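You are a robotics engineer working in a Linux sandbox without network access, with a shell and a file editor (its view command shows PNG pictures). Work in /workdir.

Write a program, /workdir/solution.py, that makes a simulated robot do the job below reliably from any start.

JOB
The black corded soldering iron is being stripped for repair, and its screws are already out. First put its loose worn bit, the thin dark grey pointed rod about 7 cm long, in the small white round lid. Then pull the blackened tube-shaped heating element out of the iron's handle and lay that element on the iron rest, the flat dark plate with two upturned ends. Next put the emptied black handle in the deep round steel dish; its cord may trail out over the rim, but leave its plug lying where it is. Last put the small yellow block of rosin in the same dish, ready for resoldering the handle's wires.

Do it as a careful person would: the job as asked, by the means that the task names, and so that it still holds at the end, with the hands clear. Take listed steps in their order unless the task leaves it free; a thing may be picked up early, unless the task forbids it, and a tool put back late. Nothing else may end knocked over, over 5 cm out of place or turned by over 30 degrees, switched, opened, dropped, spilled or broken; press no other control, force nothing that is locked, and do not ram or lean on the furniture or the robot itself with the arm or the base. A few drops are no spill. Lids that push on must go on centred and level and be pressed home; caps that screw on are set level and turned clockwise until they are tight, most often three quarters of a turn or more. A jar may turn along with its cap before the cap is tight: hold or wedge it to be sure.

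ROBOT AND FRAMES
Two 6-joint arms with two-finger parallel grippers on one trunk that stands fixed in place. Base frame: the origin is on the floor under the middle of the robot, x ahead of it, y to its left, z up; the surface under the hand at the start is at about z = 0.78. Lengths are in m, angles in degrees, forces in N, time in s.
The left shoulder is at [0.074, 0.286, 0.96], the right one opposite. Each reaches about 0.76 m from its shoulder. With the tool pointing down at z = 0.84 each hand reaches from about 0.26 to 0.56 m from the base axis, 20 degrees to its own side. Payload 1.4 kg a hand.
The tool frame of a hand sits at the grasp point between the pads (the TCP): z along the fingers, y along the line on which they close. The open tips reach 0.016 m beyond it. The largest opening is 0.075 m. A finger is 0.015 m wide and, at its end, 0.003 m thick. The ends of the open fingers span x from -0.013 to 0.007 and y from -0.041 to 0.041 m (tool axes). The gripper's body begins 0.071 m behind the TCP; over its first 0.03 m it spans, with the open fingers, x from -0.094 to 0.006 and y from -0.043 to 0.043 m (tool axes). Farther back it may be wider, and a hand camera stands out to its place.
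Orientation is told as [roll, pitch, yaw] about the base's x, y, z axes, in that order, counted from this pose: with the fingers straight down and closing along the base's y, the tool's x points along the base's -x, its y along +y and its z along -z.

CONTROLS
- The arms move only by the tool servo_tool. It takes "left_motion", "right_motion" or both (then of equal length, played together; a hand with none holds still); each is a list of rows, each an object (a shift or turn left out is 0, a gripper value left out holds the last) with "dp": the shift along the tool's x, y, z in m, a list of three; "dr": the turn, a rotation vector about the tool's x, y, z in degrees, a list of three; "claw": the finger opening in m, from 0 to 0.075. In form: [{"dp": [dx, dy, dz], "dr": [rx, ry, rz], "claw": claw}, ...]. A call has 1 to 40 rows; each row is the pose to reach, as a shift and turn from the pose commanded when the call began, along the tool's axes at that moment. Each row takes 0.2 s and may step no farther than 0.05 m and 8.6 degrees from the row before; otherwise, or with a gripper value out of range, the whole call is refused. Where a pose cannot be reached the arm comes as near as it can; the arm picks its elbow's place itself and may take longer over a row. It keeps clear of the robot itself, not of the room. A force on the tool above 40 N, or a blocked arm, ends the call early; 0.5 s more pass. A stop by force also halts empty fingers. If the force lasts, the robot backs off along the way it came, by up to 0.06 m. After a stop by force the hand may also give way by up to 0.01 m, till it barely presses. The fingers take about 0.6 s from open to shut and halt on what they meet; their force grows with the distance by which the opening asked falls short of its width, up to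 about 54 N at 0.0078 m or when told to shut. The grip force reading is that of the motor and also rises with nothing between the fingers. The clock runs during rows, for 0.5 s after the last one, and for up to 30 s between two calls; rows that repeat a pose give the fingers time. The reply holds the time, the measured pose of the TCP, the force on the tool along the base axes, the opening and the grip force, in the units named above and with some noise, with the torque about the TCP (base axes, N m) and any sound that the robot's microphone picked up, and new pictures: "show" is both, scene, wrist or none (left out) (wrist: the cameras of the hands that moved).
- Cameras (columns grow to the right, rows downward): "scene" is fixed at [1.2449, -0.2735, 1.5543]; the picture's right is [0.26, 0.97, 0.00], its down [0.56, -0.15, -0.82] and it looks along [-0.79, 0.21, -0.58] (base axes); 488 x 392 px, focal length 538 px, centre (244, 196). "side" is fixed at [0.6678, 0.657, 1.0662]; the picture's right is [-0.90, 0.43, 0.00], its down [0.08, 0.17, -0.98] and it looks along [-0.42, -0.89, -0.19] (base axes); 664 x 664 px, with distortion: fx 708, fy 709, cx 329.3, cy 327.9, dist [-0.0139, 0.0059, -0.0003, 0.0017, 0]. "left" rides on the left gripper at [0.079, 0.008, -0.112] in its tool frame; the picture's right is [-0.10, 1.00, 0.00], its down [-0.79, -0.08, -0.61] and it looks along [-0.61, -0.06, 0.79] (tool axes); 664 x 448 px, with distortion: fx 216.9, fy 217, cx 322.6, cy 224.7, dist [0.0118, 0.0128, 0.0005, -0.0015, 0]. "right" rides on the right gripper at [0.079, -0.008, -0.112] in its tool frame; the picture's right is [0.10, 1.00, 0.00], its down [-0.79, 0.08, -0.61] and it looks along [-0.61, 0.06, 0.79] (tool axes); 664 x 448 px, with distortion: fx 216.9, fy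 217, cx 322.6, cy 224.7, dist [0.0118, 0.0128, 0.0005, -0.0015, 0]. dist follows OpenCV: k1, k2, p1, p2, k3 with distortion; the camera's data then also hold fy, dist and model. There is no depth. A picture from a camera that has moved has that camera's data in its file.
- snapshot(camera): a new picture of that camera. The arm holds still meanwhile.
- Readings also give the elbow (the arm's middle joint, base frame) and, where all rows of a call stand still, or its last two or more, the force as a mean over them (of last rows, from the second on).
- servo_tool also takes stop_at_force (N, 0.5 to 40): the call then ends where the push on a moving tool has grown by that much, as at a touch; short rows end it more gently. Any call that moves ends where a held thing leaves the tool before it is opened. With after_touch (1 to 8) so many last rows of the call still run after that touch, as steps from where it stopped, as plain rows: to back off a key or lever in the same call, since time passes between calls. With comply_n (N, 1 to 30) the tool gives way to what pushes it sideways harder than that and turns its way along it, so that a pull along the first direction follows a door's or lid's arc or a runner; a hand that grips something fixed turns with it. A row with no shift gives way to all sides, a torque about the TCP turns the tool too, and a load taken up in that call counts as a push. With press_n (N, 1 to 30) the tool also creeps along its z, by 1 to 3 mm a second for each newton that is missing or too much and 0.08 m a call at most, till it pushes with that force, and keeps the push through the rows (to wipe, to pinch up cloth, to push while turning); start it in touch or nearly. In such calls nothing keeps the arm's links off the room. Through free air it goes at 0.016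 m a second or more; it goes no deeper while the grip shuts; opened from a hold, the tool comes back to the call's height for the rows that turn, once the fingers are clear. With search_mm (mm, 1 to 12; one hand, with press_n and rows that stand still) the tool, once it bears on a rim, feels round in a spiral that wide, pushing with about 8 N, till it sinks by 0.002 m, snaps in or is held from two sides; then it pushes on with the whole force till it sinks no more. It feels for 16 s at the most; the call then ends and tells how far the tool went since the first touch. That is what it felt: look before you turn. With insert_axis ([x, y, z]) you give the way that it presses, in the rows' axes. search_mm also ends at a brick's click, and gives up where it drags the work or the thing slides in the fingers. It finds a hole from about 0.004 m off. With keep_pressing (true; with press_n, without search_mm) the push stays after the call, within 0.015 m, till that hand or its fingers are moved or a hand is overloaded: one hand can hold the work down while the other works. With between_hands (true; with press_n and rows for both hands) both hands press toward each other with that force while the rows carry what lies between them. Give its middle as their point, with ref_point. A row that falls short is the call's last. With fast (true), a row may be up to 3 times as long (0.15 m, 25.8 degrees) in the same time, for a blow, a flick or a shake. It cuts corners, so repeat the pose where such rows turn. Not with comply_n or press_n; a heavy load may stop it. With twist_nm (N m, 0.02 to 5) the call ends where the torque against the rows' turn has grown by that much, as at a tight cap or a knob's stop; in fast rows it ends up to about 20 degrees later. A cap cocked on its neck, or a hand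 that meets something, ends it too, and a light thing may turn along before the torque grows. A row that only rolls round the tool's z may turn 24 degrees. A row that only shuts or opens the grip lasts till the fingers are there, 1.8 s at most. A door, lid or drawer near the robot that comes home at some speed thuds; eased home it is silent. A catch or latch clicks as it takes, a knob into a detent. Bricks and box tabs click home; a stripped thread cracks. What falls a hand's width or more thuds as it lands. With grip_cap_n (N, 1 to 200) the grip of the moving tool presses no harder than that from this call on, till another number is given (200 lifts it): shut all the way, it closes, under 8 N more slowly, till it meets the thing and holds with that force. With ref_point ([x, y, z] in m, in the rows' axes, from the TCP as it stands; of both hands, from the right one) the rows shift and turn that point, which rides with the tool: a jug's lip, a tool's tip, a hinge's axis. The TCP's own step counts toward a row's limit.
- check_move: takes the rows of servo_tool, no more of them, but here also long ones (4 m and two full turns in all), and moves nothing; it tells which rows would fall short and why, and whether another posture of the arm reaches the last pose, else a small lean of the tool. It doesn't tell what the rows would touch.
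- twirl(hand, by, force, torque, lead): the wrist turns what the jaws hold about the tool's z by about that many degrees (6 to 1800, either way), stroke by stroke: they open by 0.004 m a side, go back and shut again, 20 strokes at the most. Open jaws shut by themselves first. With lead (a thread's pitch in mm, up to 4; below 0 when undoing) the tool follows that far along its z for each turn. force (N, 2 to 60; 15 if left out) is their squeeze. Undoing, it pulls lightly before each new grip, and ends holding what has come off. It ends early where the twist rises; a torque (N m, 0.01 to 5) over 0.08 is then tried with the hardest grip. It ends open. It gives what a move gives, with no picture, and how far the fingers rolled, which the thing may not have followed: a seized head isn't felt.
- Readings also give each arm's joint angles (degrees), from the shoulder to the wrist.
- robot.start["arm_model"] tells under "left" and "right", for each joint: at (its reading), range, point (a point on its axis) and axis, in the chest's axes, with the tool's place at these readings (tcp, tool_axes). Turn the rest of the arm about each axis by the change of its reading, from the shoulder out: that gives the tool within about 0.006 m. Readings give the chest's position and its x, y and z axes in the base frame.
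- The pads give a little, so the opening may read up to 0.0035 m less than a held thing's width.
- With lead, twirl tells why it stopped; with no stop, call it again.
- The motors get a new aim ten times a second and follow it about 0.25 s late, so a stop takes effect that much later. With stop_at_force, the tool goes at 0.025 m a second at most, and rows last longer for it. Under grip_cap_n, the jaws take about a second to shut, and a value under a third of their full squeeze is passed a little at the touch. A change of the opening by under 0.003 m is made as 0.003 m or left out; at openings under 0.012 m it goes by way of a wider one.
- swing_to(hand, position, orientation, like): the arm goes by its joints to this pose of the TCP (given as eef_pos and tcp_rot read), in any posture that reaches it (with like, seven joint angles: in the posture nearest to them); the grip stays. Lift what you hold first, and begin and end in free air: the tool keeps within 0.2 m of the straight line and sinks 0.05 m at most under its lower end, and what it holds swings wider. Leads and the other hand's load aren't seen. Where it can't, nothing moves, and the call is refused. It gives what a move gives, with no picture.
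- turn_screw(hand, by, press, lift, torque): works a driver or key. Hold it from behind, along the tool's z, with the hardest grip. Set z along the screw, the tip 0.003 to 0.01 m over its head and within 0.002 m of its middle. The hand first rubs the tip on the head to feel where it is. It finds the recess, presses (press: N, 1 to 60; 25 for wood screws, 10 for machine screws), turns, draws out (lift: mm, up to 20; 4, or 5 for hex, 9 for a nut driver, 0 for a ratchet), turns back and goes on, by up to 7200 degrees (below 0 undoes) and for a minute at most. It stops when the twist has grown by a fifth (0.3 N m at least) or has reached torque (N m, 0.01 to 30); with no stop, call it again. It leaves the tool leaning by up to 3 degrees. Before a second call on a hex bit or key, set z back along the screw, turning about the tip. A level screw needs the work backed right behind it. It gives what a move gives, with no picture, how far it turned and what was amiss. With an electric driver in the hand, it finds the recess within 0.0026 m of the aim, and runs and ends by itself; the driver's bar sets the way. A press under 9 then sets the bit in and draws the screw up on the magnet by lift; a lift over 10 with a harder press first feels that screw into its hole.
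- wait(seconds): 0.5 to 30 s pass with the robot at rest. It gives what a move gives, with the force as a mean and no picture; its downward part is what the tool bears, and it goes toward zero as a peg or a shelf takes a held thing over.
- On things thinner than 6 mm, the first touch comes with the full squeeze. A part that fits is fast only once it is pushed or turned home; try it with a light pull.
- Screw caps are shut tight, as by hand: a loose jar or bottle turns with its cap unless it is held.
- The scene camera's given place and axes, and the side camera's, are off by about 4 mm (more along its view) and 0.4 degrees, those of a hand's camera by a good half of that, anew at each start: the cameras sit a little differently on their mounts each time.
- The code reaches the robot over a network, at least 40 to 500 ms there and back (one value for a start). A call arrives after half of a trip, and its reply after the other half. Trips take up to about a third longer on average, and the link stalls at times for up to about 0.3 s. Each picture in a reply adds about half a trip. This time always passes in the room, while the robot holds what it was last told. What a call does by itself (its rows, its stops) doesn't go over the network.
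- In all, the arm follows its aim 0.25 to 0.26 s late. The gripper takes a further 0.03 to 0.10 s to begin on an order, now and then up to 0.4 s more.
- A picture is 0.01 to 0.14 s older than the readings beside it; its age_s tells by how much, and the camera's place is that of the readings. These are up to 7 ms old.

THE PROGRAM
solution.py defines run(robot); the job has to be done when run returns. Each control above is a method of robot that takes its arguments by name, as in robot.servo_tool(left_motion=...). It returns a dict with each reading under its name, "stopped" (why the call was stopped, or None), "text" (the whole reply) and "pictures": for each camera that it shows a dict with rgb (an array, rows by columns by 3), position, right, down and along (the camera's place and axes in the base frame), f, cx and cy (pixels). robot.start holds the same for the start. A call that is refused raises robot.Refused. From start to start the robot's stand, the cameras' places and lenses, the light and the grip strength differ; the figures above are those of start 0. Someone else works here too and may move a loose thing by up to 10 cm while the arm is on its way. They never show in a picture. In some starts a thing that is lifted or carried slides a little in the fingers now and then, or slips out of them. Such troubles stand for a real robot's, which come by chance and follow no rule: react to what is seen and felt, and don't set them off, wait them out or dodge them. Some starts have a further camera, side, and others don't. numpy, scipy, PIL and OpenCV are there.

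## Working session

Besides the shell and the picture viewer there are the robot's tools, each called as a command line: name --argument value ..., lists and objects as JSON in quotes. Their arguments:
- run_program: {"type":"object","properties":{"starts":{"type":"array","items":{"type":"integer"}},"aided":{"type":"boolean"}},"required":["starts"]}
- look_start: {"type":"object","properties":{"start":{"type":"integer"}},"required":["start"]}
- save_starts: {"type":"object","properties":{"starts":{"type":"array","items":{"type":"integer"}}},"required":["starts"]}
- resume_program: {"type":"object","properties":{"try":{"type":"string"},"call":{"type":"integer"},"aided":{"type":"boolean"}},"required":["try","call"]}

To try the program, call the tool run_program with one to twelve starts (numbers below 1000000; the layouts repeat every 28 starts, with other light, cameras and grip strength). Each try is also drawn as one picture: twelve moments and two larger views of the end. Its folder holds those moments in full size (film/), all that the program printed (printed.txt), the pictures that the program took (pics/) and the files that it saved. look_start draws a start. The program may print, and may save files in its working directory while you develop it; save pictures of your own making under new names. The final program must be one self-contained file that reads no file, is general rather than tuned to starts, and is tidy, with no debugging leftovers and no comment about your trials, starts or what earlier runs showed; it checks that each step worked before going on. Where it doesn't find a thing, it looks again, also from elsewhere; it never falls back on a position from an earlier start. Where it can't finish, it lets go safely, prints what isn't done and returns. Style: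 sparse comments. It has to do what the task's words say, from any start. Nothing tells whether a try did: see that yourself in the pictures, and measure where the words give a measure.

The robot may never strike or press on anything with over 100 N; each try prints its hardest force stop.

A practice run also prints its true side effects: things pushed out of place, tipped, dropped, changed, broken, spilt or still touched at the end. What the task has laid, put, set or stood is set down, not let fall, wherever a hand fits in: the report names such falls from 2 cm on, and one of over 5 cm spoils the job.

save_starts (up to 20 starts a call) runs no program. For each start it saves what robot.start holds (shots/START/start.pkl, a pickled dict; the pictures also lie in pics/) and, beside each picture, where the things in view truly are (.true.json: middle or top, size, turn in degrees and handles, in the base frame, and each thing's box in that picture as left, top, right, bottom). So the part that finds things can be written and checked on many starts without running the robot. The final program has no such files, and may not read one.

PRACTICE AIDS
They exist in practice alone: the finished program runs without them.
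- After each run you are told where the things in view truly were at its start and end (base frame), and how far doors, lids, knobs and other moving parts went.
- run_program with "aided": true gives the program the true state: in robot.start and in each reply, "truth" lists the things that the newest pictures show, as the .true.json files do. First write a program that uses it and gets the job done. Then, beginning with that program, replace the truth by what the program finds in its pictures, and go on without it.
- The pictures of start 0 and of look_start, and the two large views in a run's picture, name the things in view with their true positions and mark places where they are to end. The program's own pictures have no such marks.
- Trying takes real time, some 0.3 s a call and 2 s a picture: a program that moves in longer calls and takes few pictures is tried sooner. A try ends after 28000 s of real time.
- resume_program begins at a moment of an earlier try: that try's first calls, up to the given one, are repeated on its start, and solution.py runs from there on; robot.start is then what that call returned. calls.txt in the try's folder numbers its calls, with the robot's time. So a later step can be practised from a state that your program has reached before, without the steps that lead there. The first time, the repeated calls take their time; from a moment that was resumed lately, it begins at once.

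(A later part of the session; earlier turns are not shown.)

```bash
cd /workdir && cat dev/src/c_shapes.py dev/src/d_rig.py
```

```text
# ---------------------------------------------------------------- outlines

def turned_parts(*profiles, axis=0, corners=20):
    """Convex solids of revolution from (place on the axis, radius) pairs in millimetres."""
    angle = np.arange(corners) * 2 * np.pi / corners
    rings = lambda profile: np.concatenate(
        [np.c_[np.full(corners, at), radius * np.cos(angle), radius * np.sin(angle)] for at, radius in profile])
    return [np.roll(rings(profile), axis, 1) / 1000 for profile in profiles]


def round_wall(*profile, pieces=24):
    """Convex pieces of a vessel's wall from (height, radius) pairs in millimetres."""
    ray = lambda k, z, r: about("z", k * 360 / pieces) @ [r / 1000, 0, z / 1000]
    return [np.array([ray(k + j, *point) for j in (0, 1) for point in pair])
            for k in range(pieces) for pair in zip(profile, profile[1:])]


class Shape:
    """Convex parts in a thing's own frame, and how the colour changes on stepping out of it."""

    def __init__(self, name, parts, cue, sure, height=0.0, slope=0.0, symmetry=360, unseen=(), any_edge=0.0, walls=None):
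        self.name, self.parts, self.unseen, self.sure = name, parts, list(unseen), sure
        self.walls = walls or self.parts + self.unseen
        self.cue, self.any_edge = np.array(cue, np.float32), any_edge
        self.height, self.slope, self.symmetry = height, slope, symmetry

    def solids(self, pose):
        return [moved(pose, part) for part in self.parts + self.unseen]

    def contrast(self, step):
        value = step @ self.cue + self.any_edge * np.abs(step.mean(-1))
        return value / (np.abs(value) + 0.15)


def outline(project, solids, drawn, spacing):
    """Points on the joint silhouette of convex solids, with their outward normals in the picture."""
    hulls = []
    for solid in solids:
        pixels = project(solid)
        order = cv2.convexHull(pixels.astype(np.float32), returnPoints=False)[:, 0]
        edges = np.roll(pixels[order], -1, 0) - pixels[order]
        lengths = np.linalg.norm(edges, axis=1) + 1e-9
        hulls.append((solid[order], pixels[order], np.c_[edges[:, 1], -edges[:, 0]] / lengths[:, None], lengths))
    points, normals = [], []
    for k, (corners, _, outward, lengths) in enumerate(hulls[:drawn]):
        ends = np.cumsum(lengths)
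        along = np.arange(spacing / 2, ends[-1], spacing)
        i = np.searchsorted(ends, along)
        share = 1 - (ends[i] - along) / lengths[i]
        on_edge = corners[i] + share[:, None] * (np.roll(corners, -1, 0)[i] - corners[i])
        probe = project(on_edge) + outward[i]
        keep = np.ones(len(probe), bool)
        for j, (_, pixels, facing, _) in enumerate(hulls):
            if j != k:
                keep &= (probe @ facing.T - (pixels * facing).sum(1)).max(1) > 0
        points.append(on_edge[keep])
        normals.append(outward[i][keep])
    return np.concatenate(points), np.concatenate(normals)


class Edges:
    """A shape's outline in some views, with the contrast found across it."""

    STEP = 0.5
    SPAN = 2

    def __init__(self, shape, pose, views, freedom, relief):
        gains, tables = [np.zeros((0, len(freedom)))], []
        solids = shape.solids(pose)
        found = []
        for view in views:
            if min(view.local(solid)[:, 2].min() for solid in solids) < 0.015:
                continue
            size = np.ptp(view.project(np.concatenate(solids)), axis=0).max()
            points, normals = outline(view.project, solids, len(shape.parts), np.clip(size / 45, 1.5, 5))
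            pixels = view.project(points)
            keep = sample(view.clear_for.get(shape, view.clear).astype(np.float32), pixels) > 0.99
            if relief:
                keep &= ~relief.hides(points, view.pose[:3, 3])
            keep &= ((pixels > 4) & (pixels < np.array(view.clear.shape[::-1]) - 5)).all(1)
            if keep.any():
                points, normals, pixels = points[keep], normals[keep], pixels[keep]
                stepped = [points + 0.01 * (t[:3] + np.cross(t[3:], points - pose[:3, 3])) for t in freedom]
                gains.append(np.stack([((view.project(p) - pixels) * normals).sum(1) * 100 for p in stepped], 1))
                found.append((view, pixels, normals))
        self.gain = np.concatenate(gains)
        self.reach = int(np.clip(1.5 * np.abs(self.gain).max(initial=0), 3, 50) / self.STEP)
        offsets = np.arange(-self.reach - self.SPAN, self.reach + self.SPAN + 1) * self.STEP
        for view, pixels, normals in found:
            colours = sample(view.log_colour, pixels[:, None] + offsets[:, None] * normals[:, None], np.nan)
            tables.append(np.nan_to_num(shape.contrast(colours[:, 2 * self.SPAN:] - colours[:, :-2 * self.SPAN])))
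        self.table = np.concatenate(tables) if tables else np.zeros((0, 2 * self.reach + 1))

    def values(self, amounts):
        index = np.clip(amounts @ self.gain.T / self.STEP + self.reach, 1, 2 * self.reach - 1)
        nearest, rows = np.round(index).astype(int), np.arange(len(self.table))
        before, here, after = (self.table[rows, nearest + k] for k in (-1, 0, 1))
        part = index - nearest
        return here + part * (after - before) / 2 + (part ** 2 + 0.25) * (after + before - 2 * here) / 2

    def best(self):
        """The amounts of each freedom, from -1 to 1, that lay the outline on the most contrast."""
        rng = np.random.default_rng(0)
        best, spread = np.zeros(self.gain.shape[1]), 1.0
        for count in (700, 200, 120, 80, 80):
            tries = np.clip(best + spread * np.r_[[0 * best], rng.uniform(-1, 1, (count, len(best)))], -1, 1)
            worth = self.values(tries).sum(1) - 0.2 * (tries ** 2).sum(1)
            best, spread = tries[worth.argmax()], spread * 0.42
        return best

    def support(self):
        """Mean contrast of the outline, and that of its weakest side."""
        if len(self.table) < 12:
            return 0.0, 0.0
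        values = self.table[:, self.reach - 1:self.reach + 2].max(1)
        lean = self.gain[:, :2] / (np.linalg.norm(self.gain[:, :2], axis=1, keepdims=True) + 1e-9)
        sides = [np.maximum(sign * lean[:, k], 0) ** 4 for k in range(lean.shape[1]) for sign in (1, -1)]
        return values.mean(), min((values @ w / w.sum() for w in sides if w.sum() > 1.5), default=0.0)


def on_level(shift, degrees):
    """Freedom to slide and turn on a level support."""
    def freedom(pose):
        along = about("z", heading(pose))
        return [np.r_[along[:, k] * shift, 0, 0, 0] for k in (0, 1)] + [np.r_[0, 0, 0, UP * np.radians(degrees)]] * (degrees > 0)
    return freedom


def in_space(shift, degrees):
    """Freedom to shift any way and to swing the long axis."""
    def freedom(pose):
        return ([np.r_[pose[:3, k] * shift, 0, 0, 0] for k in range(3)]
                + [np.r_[0, 0, 0, pose[:3, k] * np.radians(degrees)] for k in (1, 2)] * (degrees > 0))
    return freedom


def fit(shape, pose, views, freedom, relief=None, scales=(1, 0.4, 0.15)):
    """Lay a shape's outline on the pictures; gives the pose and a score from 0 to 1."""
    for scale in scales:
        twists = np.array(freedom(pose)) * scale
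        edges = Edges(shape, pose, views, twists, relief)
        if len(edges.table) < 12:
            return pose, 0.0
        pose = nudged(pose, edges.best() @ twists)
    mean, weakest = Edges(shape, pose, views, np.array(freedom(pose)) * 0.01, relief).support()
    return pose, (mean + weakest) / 2


def candidates(shape, views, height, near, radius, count):
    """Likely places and headings of a shape at a height, from the edges that the views show from above."""
    shrink = 2
    field, weight = 0, 0.15
    for view in views:
        pixels, detail = view.plan_view(height, shrink)
        image = blur(cv2.remap(view.log_colour @ shape.cue, pixels, None, cv2.INTER_LINEAR), 0.7)
        slope = cv2.Sobel(image, -1, 1, 0, scale=0.25) * 1j + cv2.Sobel(image, -1, 0, 1, scale=0.25)
        good = cv2.erode(cv2.remap(view.clear, pixels, None, cv2.INTER_NEAREST), disc(2))
        good = good * np.clip(cv2.resize(detail, good.shape[::-1]) - 0.15, 0, 0.6)
        field, weight = field + good * slope / (np.abs(slope) + 0.15), weight + good
    field = field / weight
    width = np.ptp(np.concatenate(shape.parts)[:, 1]) / (MAP_STEP * shrink)
    field = [blur(part.astype(np.float32), np.clip(width / 14, 0.3, 1.3)) for part in (field.real, field.imag)]
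    rows, columns = field[0].shape
    pad = 80
    field = [np.pad(part, pad) for part in field]
    from_above = lambda points: points[:, :2] / (MAP_STEP * shrink)
    points, normals = outline(from_above, shape.parts, len(shape.parts), 1.0)
    stride = max(1, len(points) // 60)
    points, normals = from_above(points[::stride]), normals[::stride]
    best, best_yaw = np.full((rows, columns), -1, np.float32), np.zeros((rows, columns))
    for yaw in np.arange(0, shape.symmetry, 6):
        spin = about("z", yaw)[:2, :2]
        total = np.zeros((rows, columns), np.float32)
        for (i, j), normal in zip(np.round(points @ spin.T).astype(int) + pad, normals @ spin.T):
            for part, share in zip(field, normal):
                cv2.scaleAdd(part[i:i + rows, j:j + columns], share, total, total)
        best_yaw[total > best] = yaw
        best = np.maximum(best, total)
    peaks = np.argwhere(best == cv2.dilate(best, disc(6)))
    places = map_points(peaks * shrink + (shrink - 1) / 2)[:, :2]
    wanted = (np.abs(places - WORK_MIDDLE) < WORK_HALF).all(1) & (np.linalg.norm(places - near[:2], axis=1) < radius)
    order = [k for k in np.argsort(-best[tuple(peaks.T)]) if wanted[k]][:count]
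    return [(places[k], best_yaw[tuple(peaks[k])]) for k in order]


WORK_MIDDLE, WORK_HALF = np.array([0.44, 0.05]), np.array([0.28, 0.45])

DARK, YELLOW, WHITE, STEEL = (2.0, -1.0, 0.0), (0.5, -3.0, 2.5), (1.0, -1.0, -1.0), (2.0, -1.0, -1.0)

BIT_PARTS = turned_parts([(-36, 3.5), (26, 3.5), (36, 0.8)], corners=12)
HANDLE_PARTS = turned_parts([(-61, 11), (-20, 12.5), (41, 12.5)], [(41, 12.5), (51.5, 17.5)], [(51.5, 20.3), (62.5, 20.3)])
ELEMENT_PARTS = turned_parts([(-38.5, 18), (-37, 18)], [(-37, 6.9), (46, 6.9)])
ELEMENT_STUB = turned_parts([(-46.5, 7), (-38.5, 7)])
ELEMENT_SEAT = frame([0.1013, 0, 0])
CORD_STUB = turned_parts([(-77, 3), (-61, 4.5)], corners=8)
BALL = turned_parts([(4.2 * np.cos(a), 4.2 * np.sin(a)) for a in np.radians([5, 45, 90, 135, 175])], axis=2, corners=12)[0]
ROSIN_PARTS = [(box((-0.0133, 0.0133), (-0.0153, 0.0153), (-0.0038, 0.0038))[:, None] + BALL).reshape(-1, 3)]
CORD_DROOP = [np.r_[box((-0.075,), (-0.01, 0.01), (0.003,)), box((-0.13,), (-0.045, 0.045), (-0.02, -0.01))]]
REST_HORNS = [np.r_[box((x - 0.005, x + 0.005), (0, side * 0.016), (0,)),
                    box((x - 0.005, x + 0.005), (side * 0.029, side * 0.032), (0.034,))]
              for x in (-0.058, 0.058) for side in (1, -1)]
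TIP_PARTS = [np.array([[x, side * (37.8 + y), z] for x, z, thick in
                       ((5, 16, 2.5), (-5.7, 16, 2.5), (6.5, -16, 7.9), (-31.5, -16, 4)) for y in (0, thick)]) / 1000
             for side in (1, -1)]

BIT = Shape("bit", BIT_PARTS, DARK, 0.55, 0.0035)
IRON = Shape("iron", HANDLE_PARTS + [moved(ELEMENT_SEAT, ELEMENT_PARTS[1])], DARK, 0.48, 0.016, 4, unseen=CORD_STUB)
HANDLE = Shape("handle", HANDLE_PARTS, DARK, 0.43, 0.016, 4, unseen=CORD_STUB, walls=HANDLE_PARTS + CORD_STUB + CORD_DROOP)
ELEMENT = Shape("element", ELEMENT_PARTS, DARK, 0.45, 0.0135, -7.5, unseen=ELEMENT_STUB, any_edge=0.3)
ROSIN = Shape("rosin", ROSIN_PARTS, YELLOW, 0.4, 0.008, symmetry=180)
LID = Shape("lid", turned_parts([(-10, 37), (-0.7, 43.3)], axis=2, corners=40), WHITE, 0.44, 0.01, symmetry=1,
            walls=round_wall((-6.5, 38), (0, 42)))
DISH = Shape("dish", turned_parts([(-1, 75.4)], axis=2, corners=48), STEEL, 0.46, 0.042, symmetry=1, any_edge=0.5,
             walls=round_wall((-28, 63), (0, 73), (0, 75)))
REST = Shape("rest", [box((-0.075, 0.075), (-0.035, 0.035), (-0.002, 0))], DARK, 0.48, 0.002, symmetry=180,
             unseen=REST_HORNS, walls=REST_HORNS)
FINGERTIPS = Shape("fingertips", TIP_PARTS, (0.6, 0.4, 0.0), 0.4,
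                   unseen=[box((-0.06, 0.012), (side * 0.03, side * 0.07), (-0.014, -0.06)) for side in (1, -1)])


# ---------------------------------------------------------------- the robot

def eased(steps):
    count = int(np.ceil(1.5 * steps + 1e-6))
    t = np.arange(1, count + 1) / count
    return t * t * (3 - 2 * t)


class Hand:
    """An arm's readings, and the error in them that its camera has shown."""

    def __init__(self, name, start):
        self.name, self.side = name, SIDES[name]
        self.chain = Chain(start["arm_model"][name], start)
        self.read(start)
        self.mount = inverse(self.told) @ View(name, start["pictures"][name]).told
        self.offset, self.rest, self.sightings = np.zeros(6), np.zeros(6), []
        self.aim, self.aim_known = self.told.copy(), True
        self.friction, self.sag = np.radians([0.2, 0.7, 0.45, 0.45, 0.25, 0.25]), np.zeros(6)
        self.holding = self.in_hand = None

    def read(self, reply):
        get = lambda key: reply[f"{self.name}_{key}"]
        self.told = frame(get("eef_pos"), Rotation.from_euler("xyz", get("tcp_rot"), degrees=True).as_matrix() @ DOWN_TOOL)
        self.q = self.chain.solve(self.told, np.radians(get("joint angles"))[Chain.JOINTS])[0][0]
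        self.opening = get("grip_width")

    def true_poses(self, q):
        return [nudged(pose, self.rest) for pose in self.chain.forward(q + self.offset)[0]]

    @property
    def pose(self):
        return self.true_poses(self.q)[0]

    @property
    def load(self):
        return self.pose @ self.in_hand

    @property
    def empty(self):
        return self.opening < 0.0025

    @property
    def lag(self):
        return self.chain.solve(self.aim, self.q)[0][0] - self.q

    def joints_for(self, poses, seed=None):
        """Joint readings at which the tool truly is at these poses, and the room left to the limits."""
        poses = np.array(poses).reshape(-1, 4, 4)
        poses[:, :3, 3] -= self.rest[:3]
        poses[:, :3, :3] = turn(-self.rest[3:]) @ poses[:, :3, :3]
        q, met = self.chain.solve(poses, seed)
        return q - self.offset, np.where(met, self.chain.margin(q - self.offset), -90)

    def way_through(self, poses, seed):
        q, room = self.joints_for(poses, seed)
        if room.min() < min(0, self.chain.margin(self.q)) - 3:
            raise Setback(f"the {self.name} arm cannot reach its goal")
        return q

    def learn(self, view):
        """Take the error of the readings from a located picture: joint offsets, and what they leave over."""
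        (told,), (jacobian,), _, _ = self.chain.forward(view.joints)
        true, weight = view.pose @ inverse(self.mount), np.array([1, 1, 1, 0.2, 0.2, 0.2])
        self.sightings.append((jacobian * weight[:, None], twist_between(told, true) * weight))
        gains, errors = (np.concatenate(column) for column in zip(*self.sightings))
        self.offset = np.linalg.solve(gains.T @ gains + 0.002 * np.eye(6), gains.T @ errors)
        self.rest = twist_between(self.chain.forward(view.joints + self.offset)[0][0], true)

    def aims_for(self, path, keep_load):
        """Joint commands that lead the readings along a path in spite of the joints' friction."""
        lead = self.lag - self.sag
        band = 0.6 * self.friction if keep_load else self.friction
        low, high = (np.minimum(-band, lead), np.maximum(band, lead)) if keep_load else (-band, band)
        aims = [self.q + self.lag]
        for before, q in zip(np.r_[[self.q], path], path):
            lead = np.clip(lead + 3 * (q - before), low, high)
            aims.append(q + lead + self.sag)
        return np.array(aims), lead

    def learn_friction(self, lead):
        """Set the friction and sag by how far the arm trails at the end of a free move."""
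        if not self.aim_known:
            self.aim, self.aim_known = self.chain.forward(self.q + self.sag + lead)[0][0], True
        error = np.clip(self.lag - self.sag - lead, -0.012, 0.012)
        self.friction = np.clip(self.friction + 0.2 * error * lead / self.friction, 0.001, 0.04)
        self.sag += 0.3 * error

    def paced(self, q, stride):
        """Poses along a path of joint angles, cut anew into rows that ease in and out."""
        poses = self.chain.forward(q)[0]
        sizes = np.c_[np.array([apart(a, b) for a, b in zip(poses, poses[1:])]) / [stride, 5.0],
                      np.abs(np.diff(q[:, :3], axis=0)) / (2 * stride + 0.01)]
        done = np.r_[0, np.cumsum(sizes.max(1) + 1e-6)]
        return self.chain.forward(np.stack([np.interp(eased(done[-1]) * done[-1], done, joint) for joint in q.T], 1))[0]

    def cloud(self):
        """Points of the gripper and of what it holds, in the tool's frame."""
        own = hand_cloud(round(self.opening, 3))
        return np.r_[own, moved(self.in_hand, thing_cloud(self.holding))] if self.holding else own

    def solids(self, with_camera):
        """Convex pieces of the gripper and the arm where they are now."""
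        parts = [moved(self.pose, part) for part in hand_parts(self.opening) + CAMERA_PARTS * with_camera]
        _, _, points, axes = self.chain.forward(self.q + self.offset)
        joints = [points[0, 0] - 0.04 * UP, *points[0, 1:4], points[0, 5]]
        ball = box((-1, 1), (-1, 1), (-1, 1)) * 0.036
        parts += [np.r_[a + ball, b + ball] for a, b in zip(joints, joints[1:])]
        outward = axes[0, 4] * np.sign(axes[0, 4] @ (points[0, 4] - points[0, 5]))
        return parts + [np.r_[points[0, 4] + 0.8 * ball, points[0, 4] + 0.04 * outward + 0.8 * ball]]


class Rig:
    """Moves the hands by their true poses and takes located pictures."""

    def __init__(self, robot):
        self.robot = robot
        self.hands = {name: Hand(name, robot.start) for name in SIDES}
        self.fixed, self.keyframes, self.heard = {}, [], ""

    def other(self, hand):
        return next(h for h in self.hands.values() if h is not hand)

    def servo(self, paths, claw=None, show="none"):
        """Command poses, a path for each hand."""
        rows = {f"{hand.name}_motion": [
            {"dp": step[:3, 3].tolist(), "dr": np.degrees(turn_of(step[:3, :3])).tolist(),
             **({} if claw is None else {"claw": float(claw)})} for step in inverse(hand.aim) @ path]
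            for hand, path in paths.items()}
        reply = self.robot.servo_tool(**rows, show=show)
        self.heard += reply.get("heard") or ""
        for hand in self.hands.values():
            hand.read(reply)
        for hand, path in paths.items():
            hand.aim = path[-1]
            if reply["stopped"]:
                hand.aim, hand.aim_known = hand.told.copy(), False
        for hand in self.hands.values():
            if hand.holding and hand.empty:
                raise Setback(f"the {hand.holding.name} slipped out of the {hand.name} hand")
        if reply["stopped"]:
            raise Setback(f"a move was stopped: {reply['stopped']}")
        return reply

    def play(self, joints, stride, keep_load=False, claw=None):
        """Run through joint readings, a path for each hand; gives the lead that each command ends with."""
        aims = {hand: hand.aims_for(q, keep_load) for hand, q in joints.items()}
        paths = {hand: hand.paced(q, stride) for hand, (q, _) in aims.items()}
        count = max(map(len, paths.values()))
        for first in range(0, count, 40):
            index = np.arange(first, min(first + 40, count))
            self.servo({hand: path[np.minimum(index, len(path) - 1)] for hand, path in paths.items()}, claw)
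        return {hand: lead for hand, (_, lead) in aims.items()}

    def sweep(self, joints, stride=0.03, claw=None):
        """A move through free air."""
        for hand, lead in self.play(joints, stride, claw=claw).items():
            hand.learn_friction(lead)

    def slide(self, hand, goal, stride=0.01, keep_load=False):
        start = hand.pose
        line = [nudged(start, share * twist_between(start, goal)) for share in np.arange(1, 9) / 8]
        self.play({hand: hand.way_through(line, hand.q)}, stride, keep_load)

    def close_in(self, hand, goal, exactly=False):
        """Line up over a goal, then go straight to it."""
        above = shifted(goal, max(hand.pose[2, 3] - goal[2, 3], 0) * UP)
        for pose in (above, goal):
            if differ(hand.pose, pose, 0.004, 4):
                self.slide(hand, pose)
        for _ in range(2):
            if exactly and differ(hand.pose, goal, 0.0014, 1.2):
                self.slide(hand, goal, keep_load=True)

    def travel(self, hand, goal, relief, claw=None):
        """Go to a pose, rising only as far as the things on the way ask for."""
        start, shares = hand.pose, np.linspace(0, 1, 41)[:, None]
        end = hand.way_through(goal, None)
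        even = hand.q + shares * (end - hand.q)
        poses = np.array(hand.true_poses(even))
        poses[:, :3, 3] = start[:3, 3] + shares * (goal[:3, 3] - start[:3, 3])
        lifts = relief.sunk(moved(poses, hand.cloud())) + 0.014
        lifts = uniform_filter1d(maximum_filter1d(np.maximum(lifts, 0) * differ(start, goal, 0.015, 6), 7), 5)
        way = hand.way_through(shifted(poses, lifts[:, None] * UP), even)
        self.sweep({hand: np.r_[way, end]}, 0.022 if hand.holding else 0.03, claw)

    def grip(self, hand, opening):
        """Move the fingers, with the arm's command eased back to where the arm is."""
        lag = hand.sag + np.clip(hand.lag - hand.sag, -0.4 * hand.friction, 0.4 * hand.friction)
        if np.abs(hand.lag - lag).max() > 0.012:
            self.servo({hand: hand.paced(np.array([hand.q + hand.lag, hand.q + lag]), 0.015)})
        self.servo({hand: hand.chain.forward([hand.q + lag] * 3)[0]}, opening)

    def view_of(self, camera, picture):
        view = View(camera, picture)
        if camera in self.hands:
            view.pose, view.joints = self.hands[camera].pose @ self.hands[camera].mount, self.hands[camera].q
        elif camera in self.fixed:
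            view.pose = self.fixed[camera].pose.copy()
        view.clear = 1 - view.cover([s for h in self.hands.values() for s in h.solids(h.name != camera)], 5)
        loaded = [hand for hand in self.hands.values() if hand.holding]
        view.clear_for = {hand.holding: view.clear for hand in loaded}
        view.clear = view.clear & (1 - view.cover([s for h in loaded for s in h.holding.solids(h.load)], 4))
        return view

    def wrist_views(self, hands):
        pictures = self.servo({hand: np.array([hand.aim] * 2) for hand in hands}, show="wrist")["pictures"]
        return [self.view_of(hand.name, pictures[hand.name]) for hand in hands]

    def fixed_views(self):
        return [self.view_of(camera, self.robot.snapshot(camera=camera)["pictures"][camera]) for camera in self.fixed]

    def locate(self, view):
        """Place a hand camera's picture on the bench's grain, where enough of that shows."""
        expected = view.pose.copy()
        weights = np.diag([100.0] * 3 + [30.0] * 3)
        prior = lambda _: (weights @ twist_between(expected, view.pose), weights)
        for reach in (20, 5):
            view.rectify()
            links = link_up(view, best_partners(view, self.keyframes, 3), reach)
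            adjust([view], links, prior)
        if not links or differ(expected, view.pose, 0.03, 8):
            view.pose = expected
            return view
        view.located = True
        view.rectify()
        self.hands[view.camera].learn(view)
        known = np.max([k.seen * k.detail for k in self.keyframes], 0)
        if sum(link.count for link in links) > 150 and (view.seen * view.detail > 1.6 * known + 0.1).sum() > 150:
            self.keyframes.append(view)
        return view

    def survey_prior(self, views):
        misfit, jacobian = np.zeros((len(views), 6)), np.zeros((6 * len(views),) * 2)
        for k, view in enumerate(views):
            gain = np.eye(6)
            if view.camera in self.hands:
                hand = self.hands[view.camera]
                tool = view.pose @ inverse(hand.mount)
                error = twist_between(hand.chain.forward(view.joints)[0][0], tool)
                gain[:3, 3:] = -skew(tool[:3, 3] - view.pose[:3, 3])
                weights = np.diag([1 / 0.005] * 3 + [1 / 0.08] * 3)
            else:
                error = twist_between(view.told, view.pose)
                weights = np.eye(6) / 0.005
                weights[:3, :3] = np.diag([1 / 0.003, 1 / 0.003, 1 / 0.007]) @ view.told[:3, :3].T
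            misfit[k] = weights @ error
            jacobian[6 * k:6 * k + 6, 6 * k:6 * k + 6] = weights @ gain
        return misfit.ravel(), jacobian

    def map_bench(self, views):
        """Set the cameras' mounts by the open fingertips, then locate all the views together."""
        for hand in self.hands.values():
            own = [View(hand.name, view.picture) for view in views if view.camera == hand.name]
            for view in own:
                view.pose = hand.mount
            tips, score = fit(FINGERTIPS, frame(), own, in_space(0.006, 0), scales=(1, 0.6, 0.3, 0.1))
            if score > FINGERTIPS.sure:
                hand.mount = inverse(tips) @ hand.mount
        for reach in (55, 16, 4):
            for view in views:
                view.rectify()
            pairs = {frozenset((v, o)): (v, o) for v in views for o in best_partners(v, views, 3)}
            links = [link for a, b in pairs.values() for link in link_up(a, [b], reach)]
            adjust(views, links, self.survey_prior)
        for view in views:
            view.rectify()
            view.located = any(view in (link.a, link.b) for link in links)
            if view.camera not in self.hands:
                self.fixed[view.camera] = view
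            elif view.located:
                self.hands[view.camera].learn(view)
        self.keyframes = [view for view in views if view.located]
```

```bash
cd /workdir && cat dev/src/e_plan.py dev/src/f_scene.py
```

```text
# ---------------------------------------------------------------- room to move

def skin(parts, spacing):
    """Evenly spread points on the faces of convex parts, their outermost corners among them."""
    points = []
    for part in parts:
        for corners in part[ConvexHull(part, qhull_options="QJ").simplices]:
            count = int(np.linalg.norm(np.ptp(corners, axis=0)) / spacing * 1.5) + 1
            u, v = np.triu_indices(count + 1)
            points.append(np.c_[u, v - u, count - v] @ corners / count)
    points = np.concatenate(points)
    points = points[np.argsort(-np.linalg.norm(points - points.mean(0), axis=1))]
    return points[np.unique(np.round(points / spacing).astype(int), axis=0, return_index=True)[1]]


@functools.cache
def hand_cloud(opening):
    parts = hand_parts(opening)
    tips = np.concatenate([part[part[:, 2] > 0] for part in parts])
    return np.concatenate([tips, skin(parts[:2], 0.008), skin(parts[2:5] + CAMERA_PARTS[1:], 0.02)])


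@functools.cache
def thing_cloud(shape):
    return skin(shape.parts + shape.unseen, 0.007)


@functools.cache
def wall_cloud(shape):
    return skin(shape.walls, 0.0013)


class Relief:
    """Heights of what stands on the bench, grown by several margins."""

    ORIGIN, STEP, SIZE = np.array([0.0, -0.6]), 0.002, (480, 660)
    MARGINS = {1: 6.0, 3: 1.5, 6: 0.4, 10: 0.1}

    def __init__(self, clouds):
        heights = np.zeros(self.SIZE, np.float32)
        heights[:int(PLATFORM_FRONT / self.STEP) + 1] = PLATFORM_TOP
        for cloud in clouds:
            np.maximum.at(heights, self.cells(cloud), cloud[:, 2])
        self.grown = {cells: cv2.dilate(heights, disc(cells)) for cells in (0, *self.MARGINS)}

    def cells(self, points):
        index = np.round((points[..., :2] - self.ORIGIN) / self.STEP).astype(int)
        return tuple(np.moveaxis(np.clip(index, 0, np.array(self.SIZE) - 1), -1, 0))

    def depth(self, points, margin):
        """How far each set of points lies under the grown heights."""
        return (self.grown[margin][self.cells(points)] - points[..., 2]).max(-1)

    def sunk(self, points):
        """How far each set of points has to rise to be over the bench and well clear of the things on it."""
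        return np.maximum(self.depth(points, 6), BENCH - points[..., 2].min(-1))

    def hides(self, points, eye):
        ways = (eye - points) / np.linalg.norm(eye - points, axis=1, keepdims=True)
        return self.depth(points[:, None] + ways[:, None] * np.arange(0.004, 0.1, 0.003)[:, None], 0) > 0

    def cost(self, points):
        return sum(weight * np.log1p(np.maximum(self.depth(points, margin) / 0.004 + 0.15 * margin, 0))
                   for margin, weight in self.MARGINS.items())

    def crowding(self, points):
        """The cost that the points would have down on the bench."""
        return self.cost(points * [1, 1, 0] + BENCH * UP)


def reach_cost(hand, poses):
    """Penalty for tool poses near the ends of the arm's joints, there and a little higher."""
    q, room = hand.joints_for(poses)
    room = np.minimum(room, hand.joints_for(shifted(poses, 0.05 * UP), q)[1])
    return np.maximum(20 - room, 0) ** 2 / 100 + 20 * (room < 3)


def posture_cost(hand, poses, opening, relief):
    """Penalty for tool poses that are hard to reach, close to other things, or far from upright."""
    points = moved(poses, hand_cloud(round(opening, 3)))
    bulk = points[:, hand_cloud(round(opening, 3))[:, 2] < -0.03, 2].min(1)
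    sideways = np.abs(poses[:, 2, 1])
    return (reach_cost(hand, poses) + relief.cost(points) + np.maximum(BENCH + 0.03 - bulk, 0) * 300 + 12 * sideways ** 2)


def off_floor(poses, floor, opening):
    """The tool poses, raised where need be so that the fingertips stay over the floor."""
    corners = np.concatenate([TIP_CORNERS + [0, side * (opening / 2 + 0.0025), 0] for side in (1, -1)])
    lowest = moved(poses, corners)[..., 2].min(-1)
    return shifted(poses, np.maximum(floor - lowest, 0)[..., None] * UP)


class Grip:
    """Where a thing may be taken: places on its x axis, and turns about its z with the width met."""

    def __init__(self, places, widths, depth, leans, slack):
        self.places, self.widths, self.depth, self.leans, self.slack = places, widths, depth, leans, slack

    def choices(self):
        """Tool poses in the thing's frame, their widths and how much each is disliked."""
        poses, widths, costs = [], [], []
        for (rank, place), (yaw, width), lean in itertools.product(enumerate(self.places), self.widths.items(), self.leans):
            poses.append(tool_pose([place, 0, 0], yaw, lean) @ frame([0, 0, -self.depth]))
            widths.append(width)
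            costs.append(0.3 * rank + ((lean - self.leans[0]) / 25) ** 2)
        return np.array(poses), np.array(widths), np.array(costs)


GRIPS = {
    BIT: Grip([-0.003], {0: 0.007, 180: 0.007}, 0.013, [10, 18, 2, 28, 38], 0.022),
    IRON: Grip([-0.012, -0.024, 0.0], {0: 0.024}, 0.004, [25, 15, 35, 5], 0.024),
    HANDLE: Grip([0.0, -0.015, 0.015], {0: 0.024, 180: 0.024}, 0.004, [25, 15, 35, 5, 45], 0.024),
    ELEMENT: Grip([0.012, 0.0], {180: 0.013, 0: 0.013}, 0.008, [25, 15, 35, 5, 45], 0.024),
    ROSIN: Grip([0.0], {0: 0.039, 90: 0.035, 180: 0.039, 270: 0.035}, 0.0125, [20, 14, 26, 5, 35], 0.018),
}


# ---------------------------------------------------------------- where things are

HOME = {BIT: LID, ELEMENT: REST, HANDLE: DISH, ROSIN: DISH}
FLOORS = {LID: 0.0035, REST: 0.002, DISH: 0.014, None: 0.0}
STANCES = {(HANDLE, DISH): (0.025, -5.5)}


def lying(shape, vessel, xy, yaw):
    """The pose in which a thing rests in a vessel, or on the bench."""
    height, slope = STANCES.get((shape, vessel), (shape.height, shape.slope))
    return frame([xy[0], xy[1], BENCH + FLOORS[vessel] + height], about("z", yaw) @ about("y", -slope))


def within(vessel, pose, points):
    size = np.abs(np.concatenate(vessel.parts)).max(0)[:2]
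    local = moved(inverse(pose), np.atleast_2d(points))[:, :2] / size
    return np.linalg.norm(local, ord=2 if vessel.symmetry == 1 else np.inf, axis=1).max() < 1


class Scene:
    """The poses of the things that are not in a hand, kept up to date from the pictures."""

    def __init__(self):
        self.poses, self.support, self.unsure = {}, {}, set()
        self.first_views, self.first_poses = [], np.zeros((0, 4, 4))

    def take_in(self, views):
        for shape in (DISH, LID, REST, IRON, ROSIN, BIT):
            self.search(shape, views)
        self.first_views, self.first_poses = views, np.reshape(list(self.poses.values()), (-1, 4, 4))

    def sure(self, shape):
        return shape in self.poses and shape not in self.unsure

    def relief(self, without=None, also=()):
        return Relief([moved(pose, wall_cloud(s)) for s, pose in self.poses.items() if s is not without] + list(also))

    def vessel_at(self, xy):
        return next((v for v in FLOORS if v in self.poses and within(v, self.poses[v], [*xy[:2], BENCH])), None)

    def floor_at(self, pose):
        return BENCH + FLOORS[self.vessel_at(pose[:3, 3])]

    def resting(self, shape, xy, yaw):
        return lying(shape, None if shape in FLOORS else self.vessel_at(xy), xy, yaw)

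    def expect(self, shape, pose):
        """Note where a thing that has left a hand should have come to rest."""
        self.poses[shape], self.support[shape] = self.resting(shape, pose[:2, 3], heading(pose)), []
        self.unsure.add(shape)

    def at_home(self, shape):
        vessel, pose = HOME[shape], self.poses[shape]
        low = pose[2, 3] < lying(shape, vessel, pose[:2, 3], 0)[2, 3] + 0.008
        return low and within(vessel, self.poses[vessel], moved(pose, np.concatenate(shape.parts)))

    def look_alike(self, shape, pose, score):
        """Whether a find away from the job's things looked much the same in the first views."""
        if shape not in self.poses or flat_gap(self.first_poses, pose).min(initial=1) < 0.12:
            return False
        return fit(shape, pose, self.first_views, on_level(0.003, 3), scales=(1,))[1] > score - 0.15

    def best_find(self, shape, views, relief, near, radius):
        spots = candidates(shape, views, shape.height, near, radius, 6)
        if HOME.get(shape) is DISH and DISH in self.poses:
            height = lying(shape, DISH, near, 0)[2, 3] - BENCH
            spots += candidates(shape, views, height, self.poses[DISH][:3, 3], 0.06, 3)
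        freedom = on_level(0.008, 8 * (shape.symmetry > 1))
        finds = [fit(shape, self.resting(shape, *spot), views, freedom, relief) for spot in spots]
        finds = [find for find in finds if find[1] > 0.25 and not self.look_alike(shape, *find)]
        if finds and shape.slope:
            pose = max(finds, key=SCORE)[0]
            finds.append(fit(shape, self.resting(shape, pose[:2, 3], heading(pose) + 180), views, freedom, relief))
        return max(finds, key=SCORE, default=(None, 0.0))

    def search(self, shape, views):
        pose, score = self.best_find(shape, views, self.relief(shape), WORK_MIDDLE, 1.0)
        if score > shape.sure:
            self.note(shape, pose, views)

    def track(self, shape, views):
        before, relief = self.poses[shape], self.relief(shape)
        freedom = on_level(0.006, 5 * (shape.symmetry > 1))
        pose, score = fit(shape, before, views, freedom, relief)
        if score == 0:
            return
        if differ(before, pose, 0.004, 4):
            pose, score = fit(shape, pose, views, freedom, relief)
        if score < shape.sure:
            stayed = 0.08 * (not differ(before, pose, 0.006, 8))
            pose, score = max((pose, score + stayed), self.best_find(shape, views, relief, before[:3, 3], 0.15), key=SCORE)
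        if score < shape.sure:
            self.unsure.add(shape)
            return
        if not differ(before, pose, 0.003, 3):
            views = [view for view in self.support[shape] if view.located][-3:] + views
            pose, _ = fit(shape, pose, views, freedom, relief, scales=(0.4, 0.15))
        self.note(shape, pose, views)

    def note(self, shape, pose, views):
        self.poses[shape], self.support[shape] = pose, list(views)
        self.unsure.discard(shape)

    def homes(self, shape):
        """Poses in which a thing would lie in its place, and how much each is disliked."""
        vessel = HOME[shape]
        centre = self.poses[vessel][:3, 3]
        if shape is ROSIN:
            poses = np.array([lying(shape, vessel, centre + about("z", way) @ [radius, 0, 0], way + yaw)
                              for way in range(0, 360, 6) for radius in (0.028, 0.032, 0.036, 0.04)
                              for yaw in (0, 90, 180, 270)])
            costs = self.relief(shape).cost(moved(poses, thing_cloud(shape)))
            best = np.argsort(costs)[:120]
            return poses[best], costs[best] - costs.min()
        if shape is HANDLE:
            # The cord's spring swings the handle round unless it leaves the dish towards the robot.
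            yaws = np.arange(-15, 76, 15)
            poses = [lying(shape, vessel, centre, yaw) @ frame([-0.005, -0.006, 0]) for yaw in yaws]
            return rolled(poses, ((yaws - 28) / 30) ** 2)
        yaws = np.arange(0, 360, 15) if shape is BIT else heading(self.poses[vessel]) + np.array([0, 180])
        return rolled([lying(shape, vessel, centre, yaw) for yaw in yaws], np.zeros(len(yaws)))

    def free_spots(self, shape, load):
        """Poses on the open bench between the job's things, and how much each is disliked."""
        spots = [a + share * (b - a) for a, b in itertools.combinations(self.first_poses[:, :2, 3], 2)
                 for share in (0.1, 0.3, 0.5, 0.7, 0.9)]
        poses = np.array([lying(shape, None, spot, heading(load) + yaw) for spot in spots
                          for yaw in (0, -30, 30, -60, 60) if not self.vessel_at(spot)])
        costs = 2 * self.relief().crowding(moved(poses, thing_cloud(shape))) + 8 * flat_gap(poses, load)
        best = np.argsort(costs)[:30]
        return (poses[best], costs[best]) if shape is ROSIN else rolled(poses[best], costs[best])


def rolled(poses, costs):
    """Each pose of a round thing, also rolled about its own axis."""
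    rolls = [frame(rotation=about("x", roll)) for roll in (0, -12, 12, -24, 24)]
    return np.array([pose @ roll for pose in poses for roll in rolls]), np.repeat(costs, len(rolls))
```

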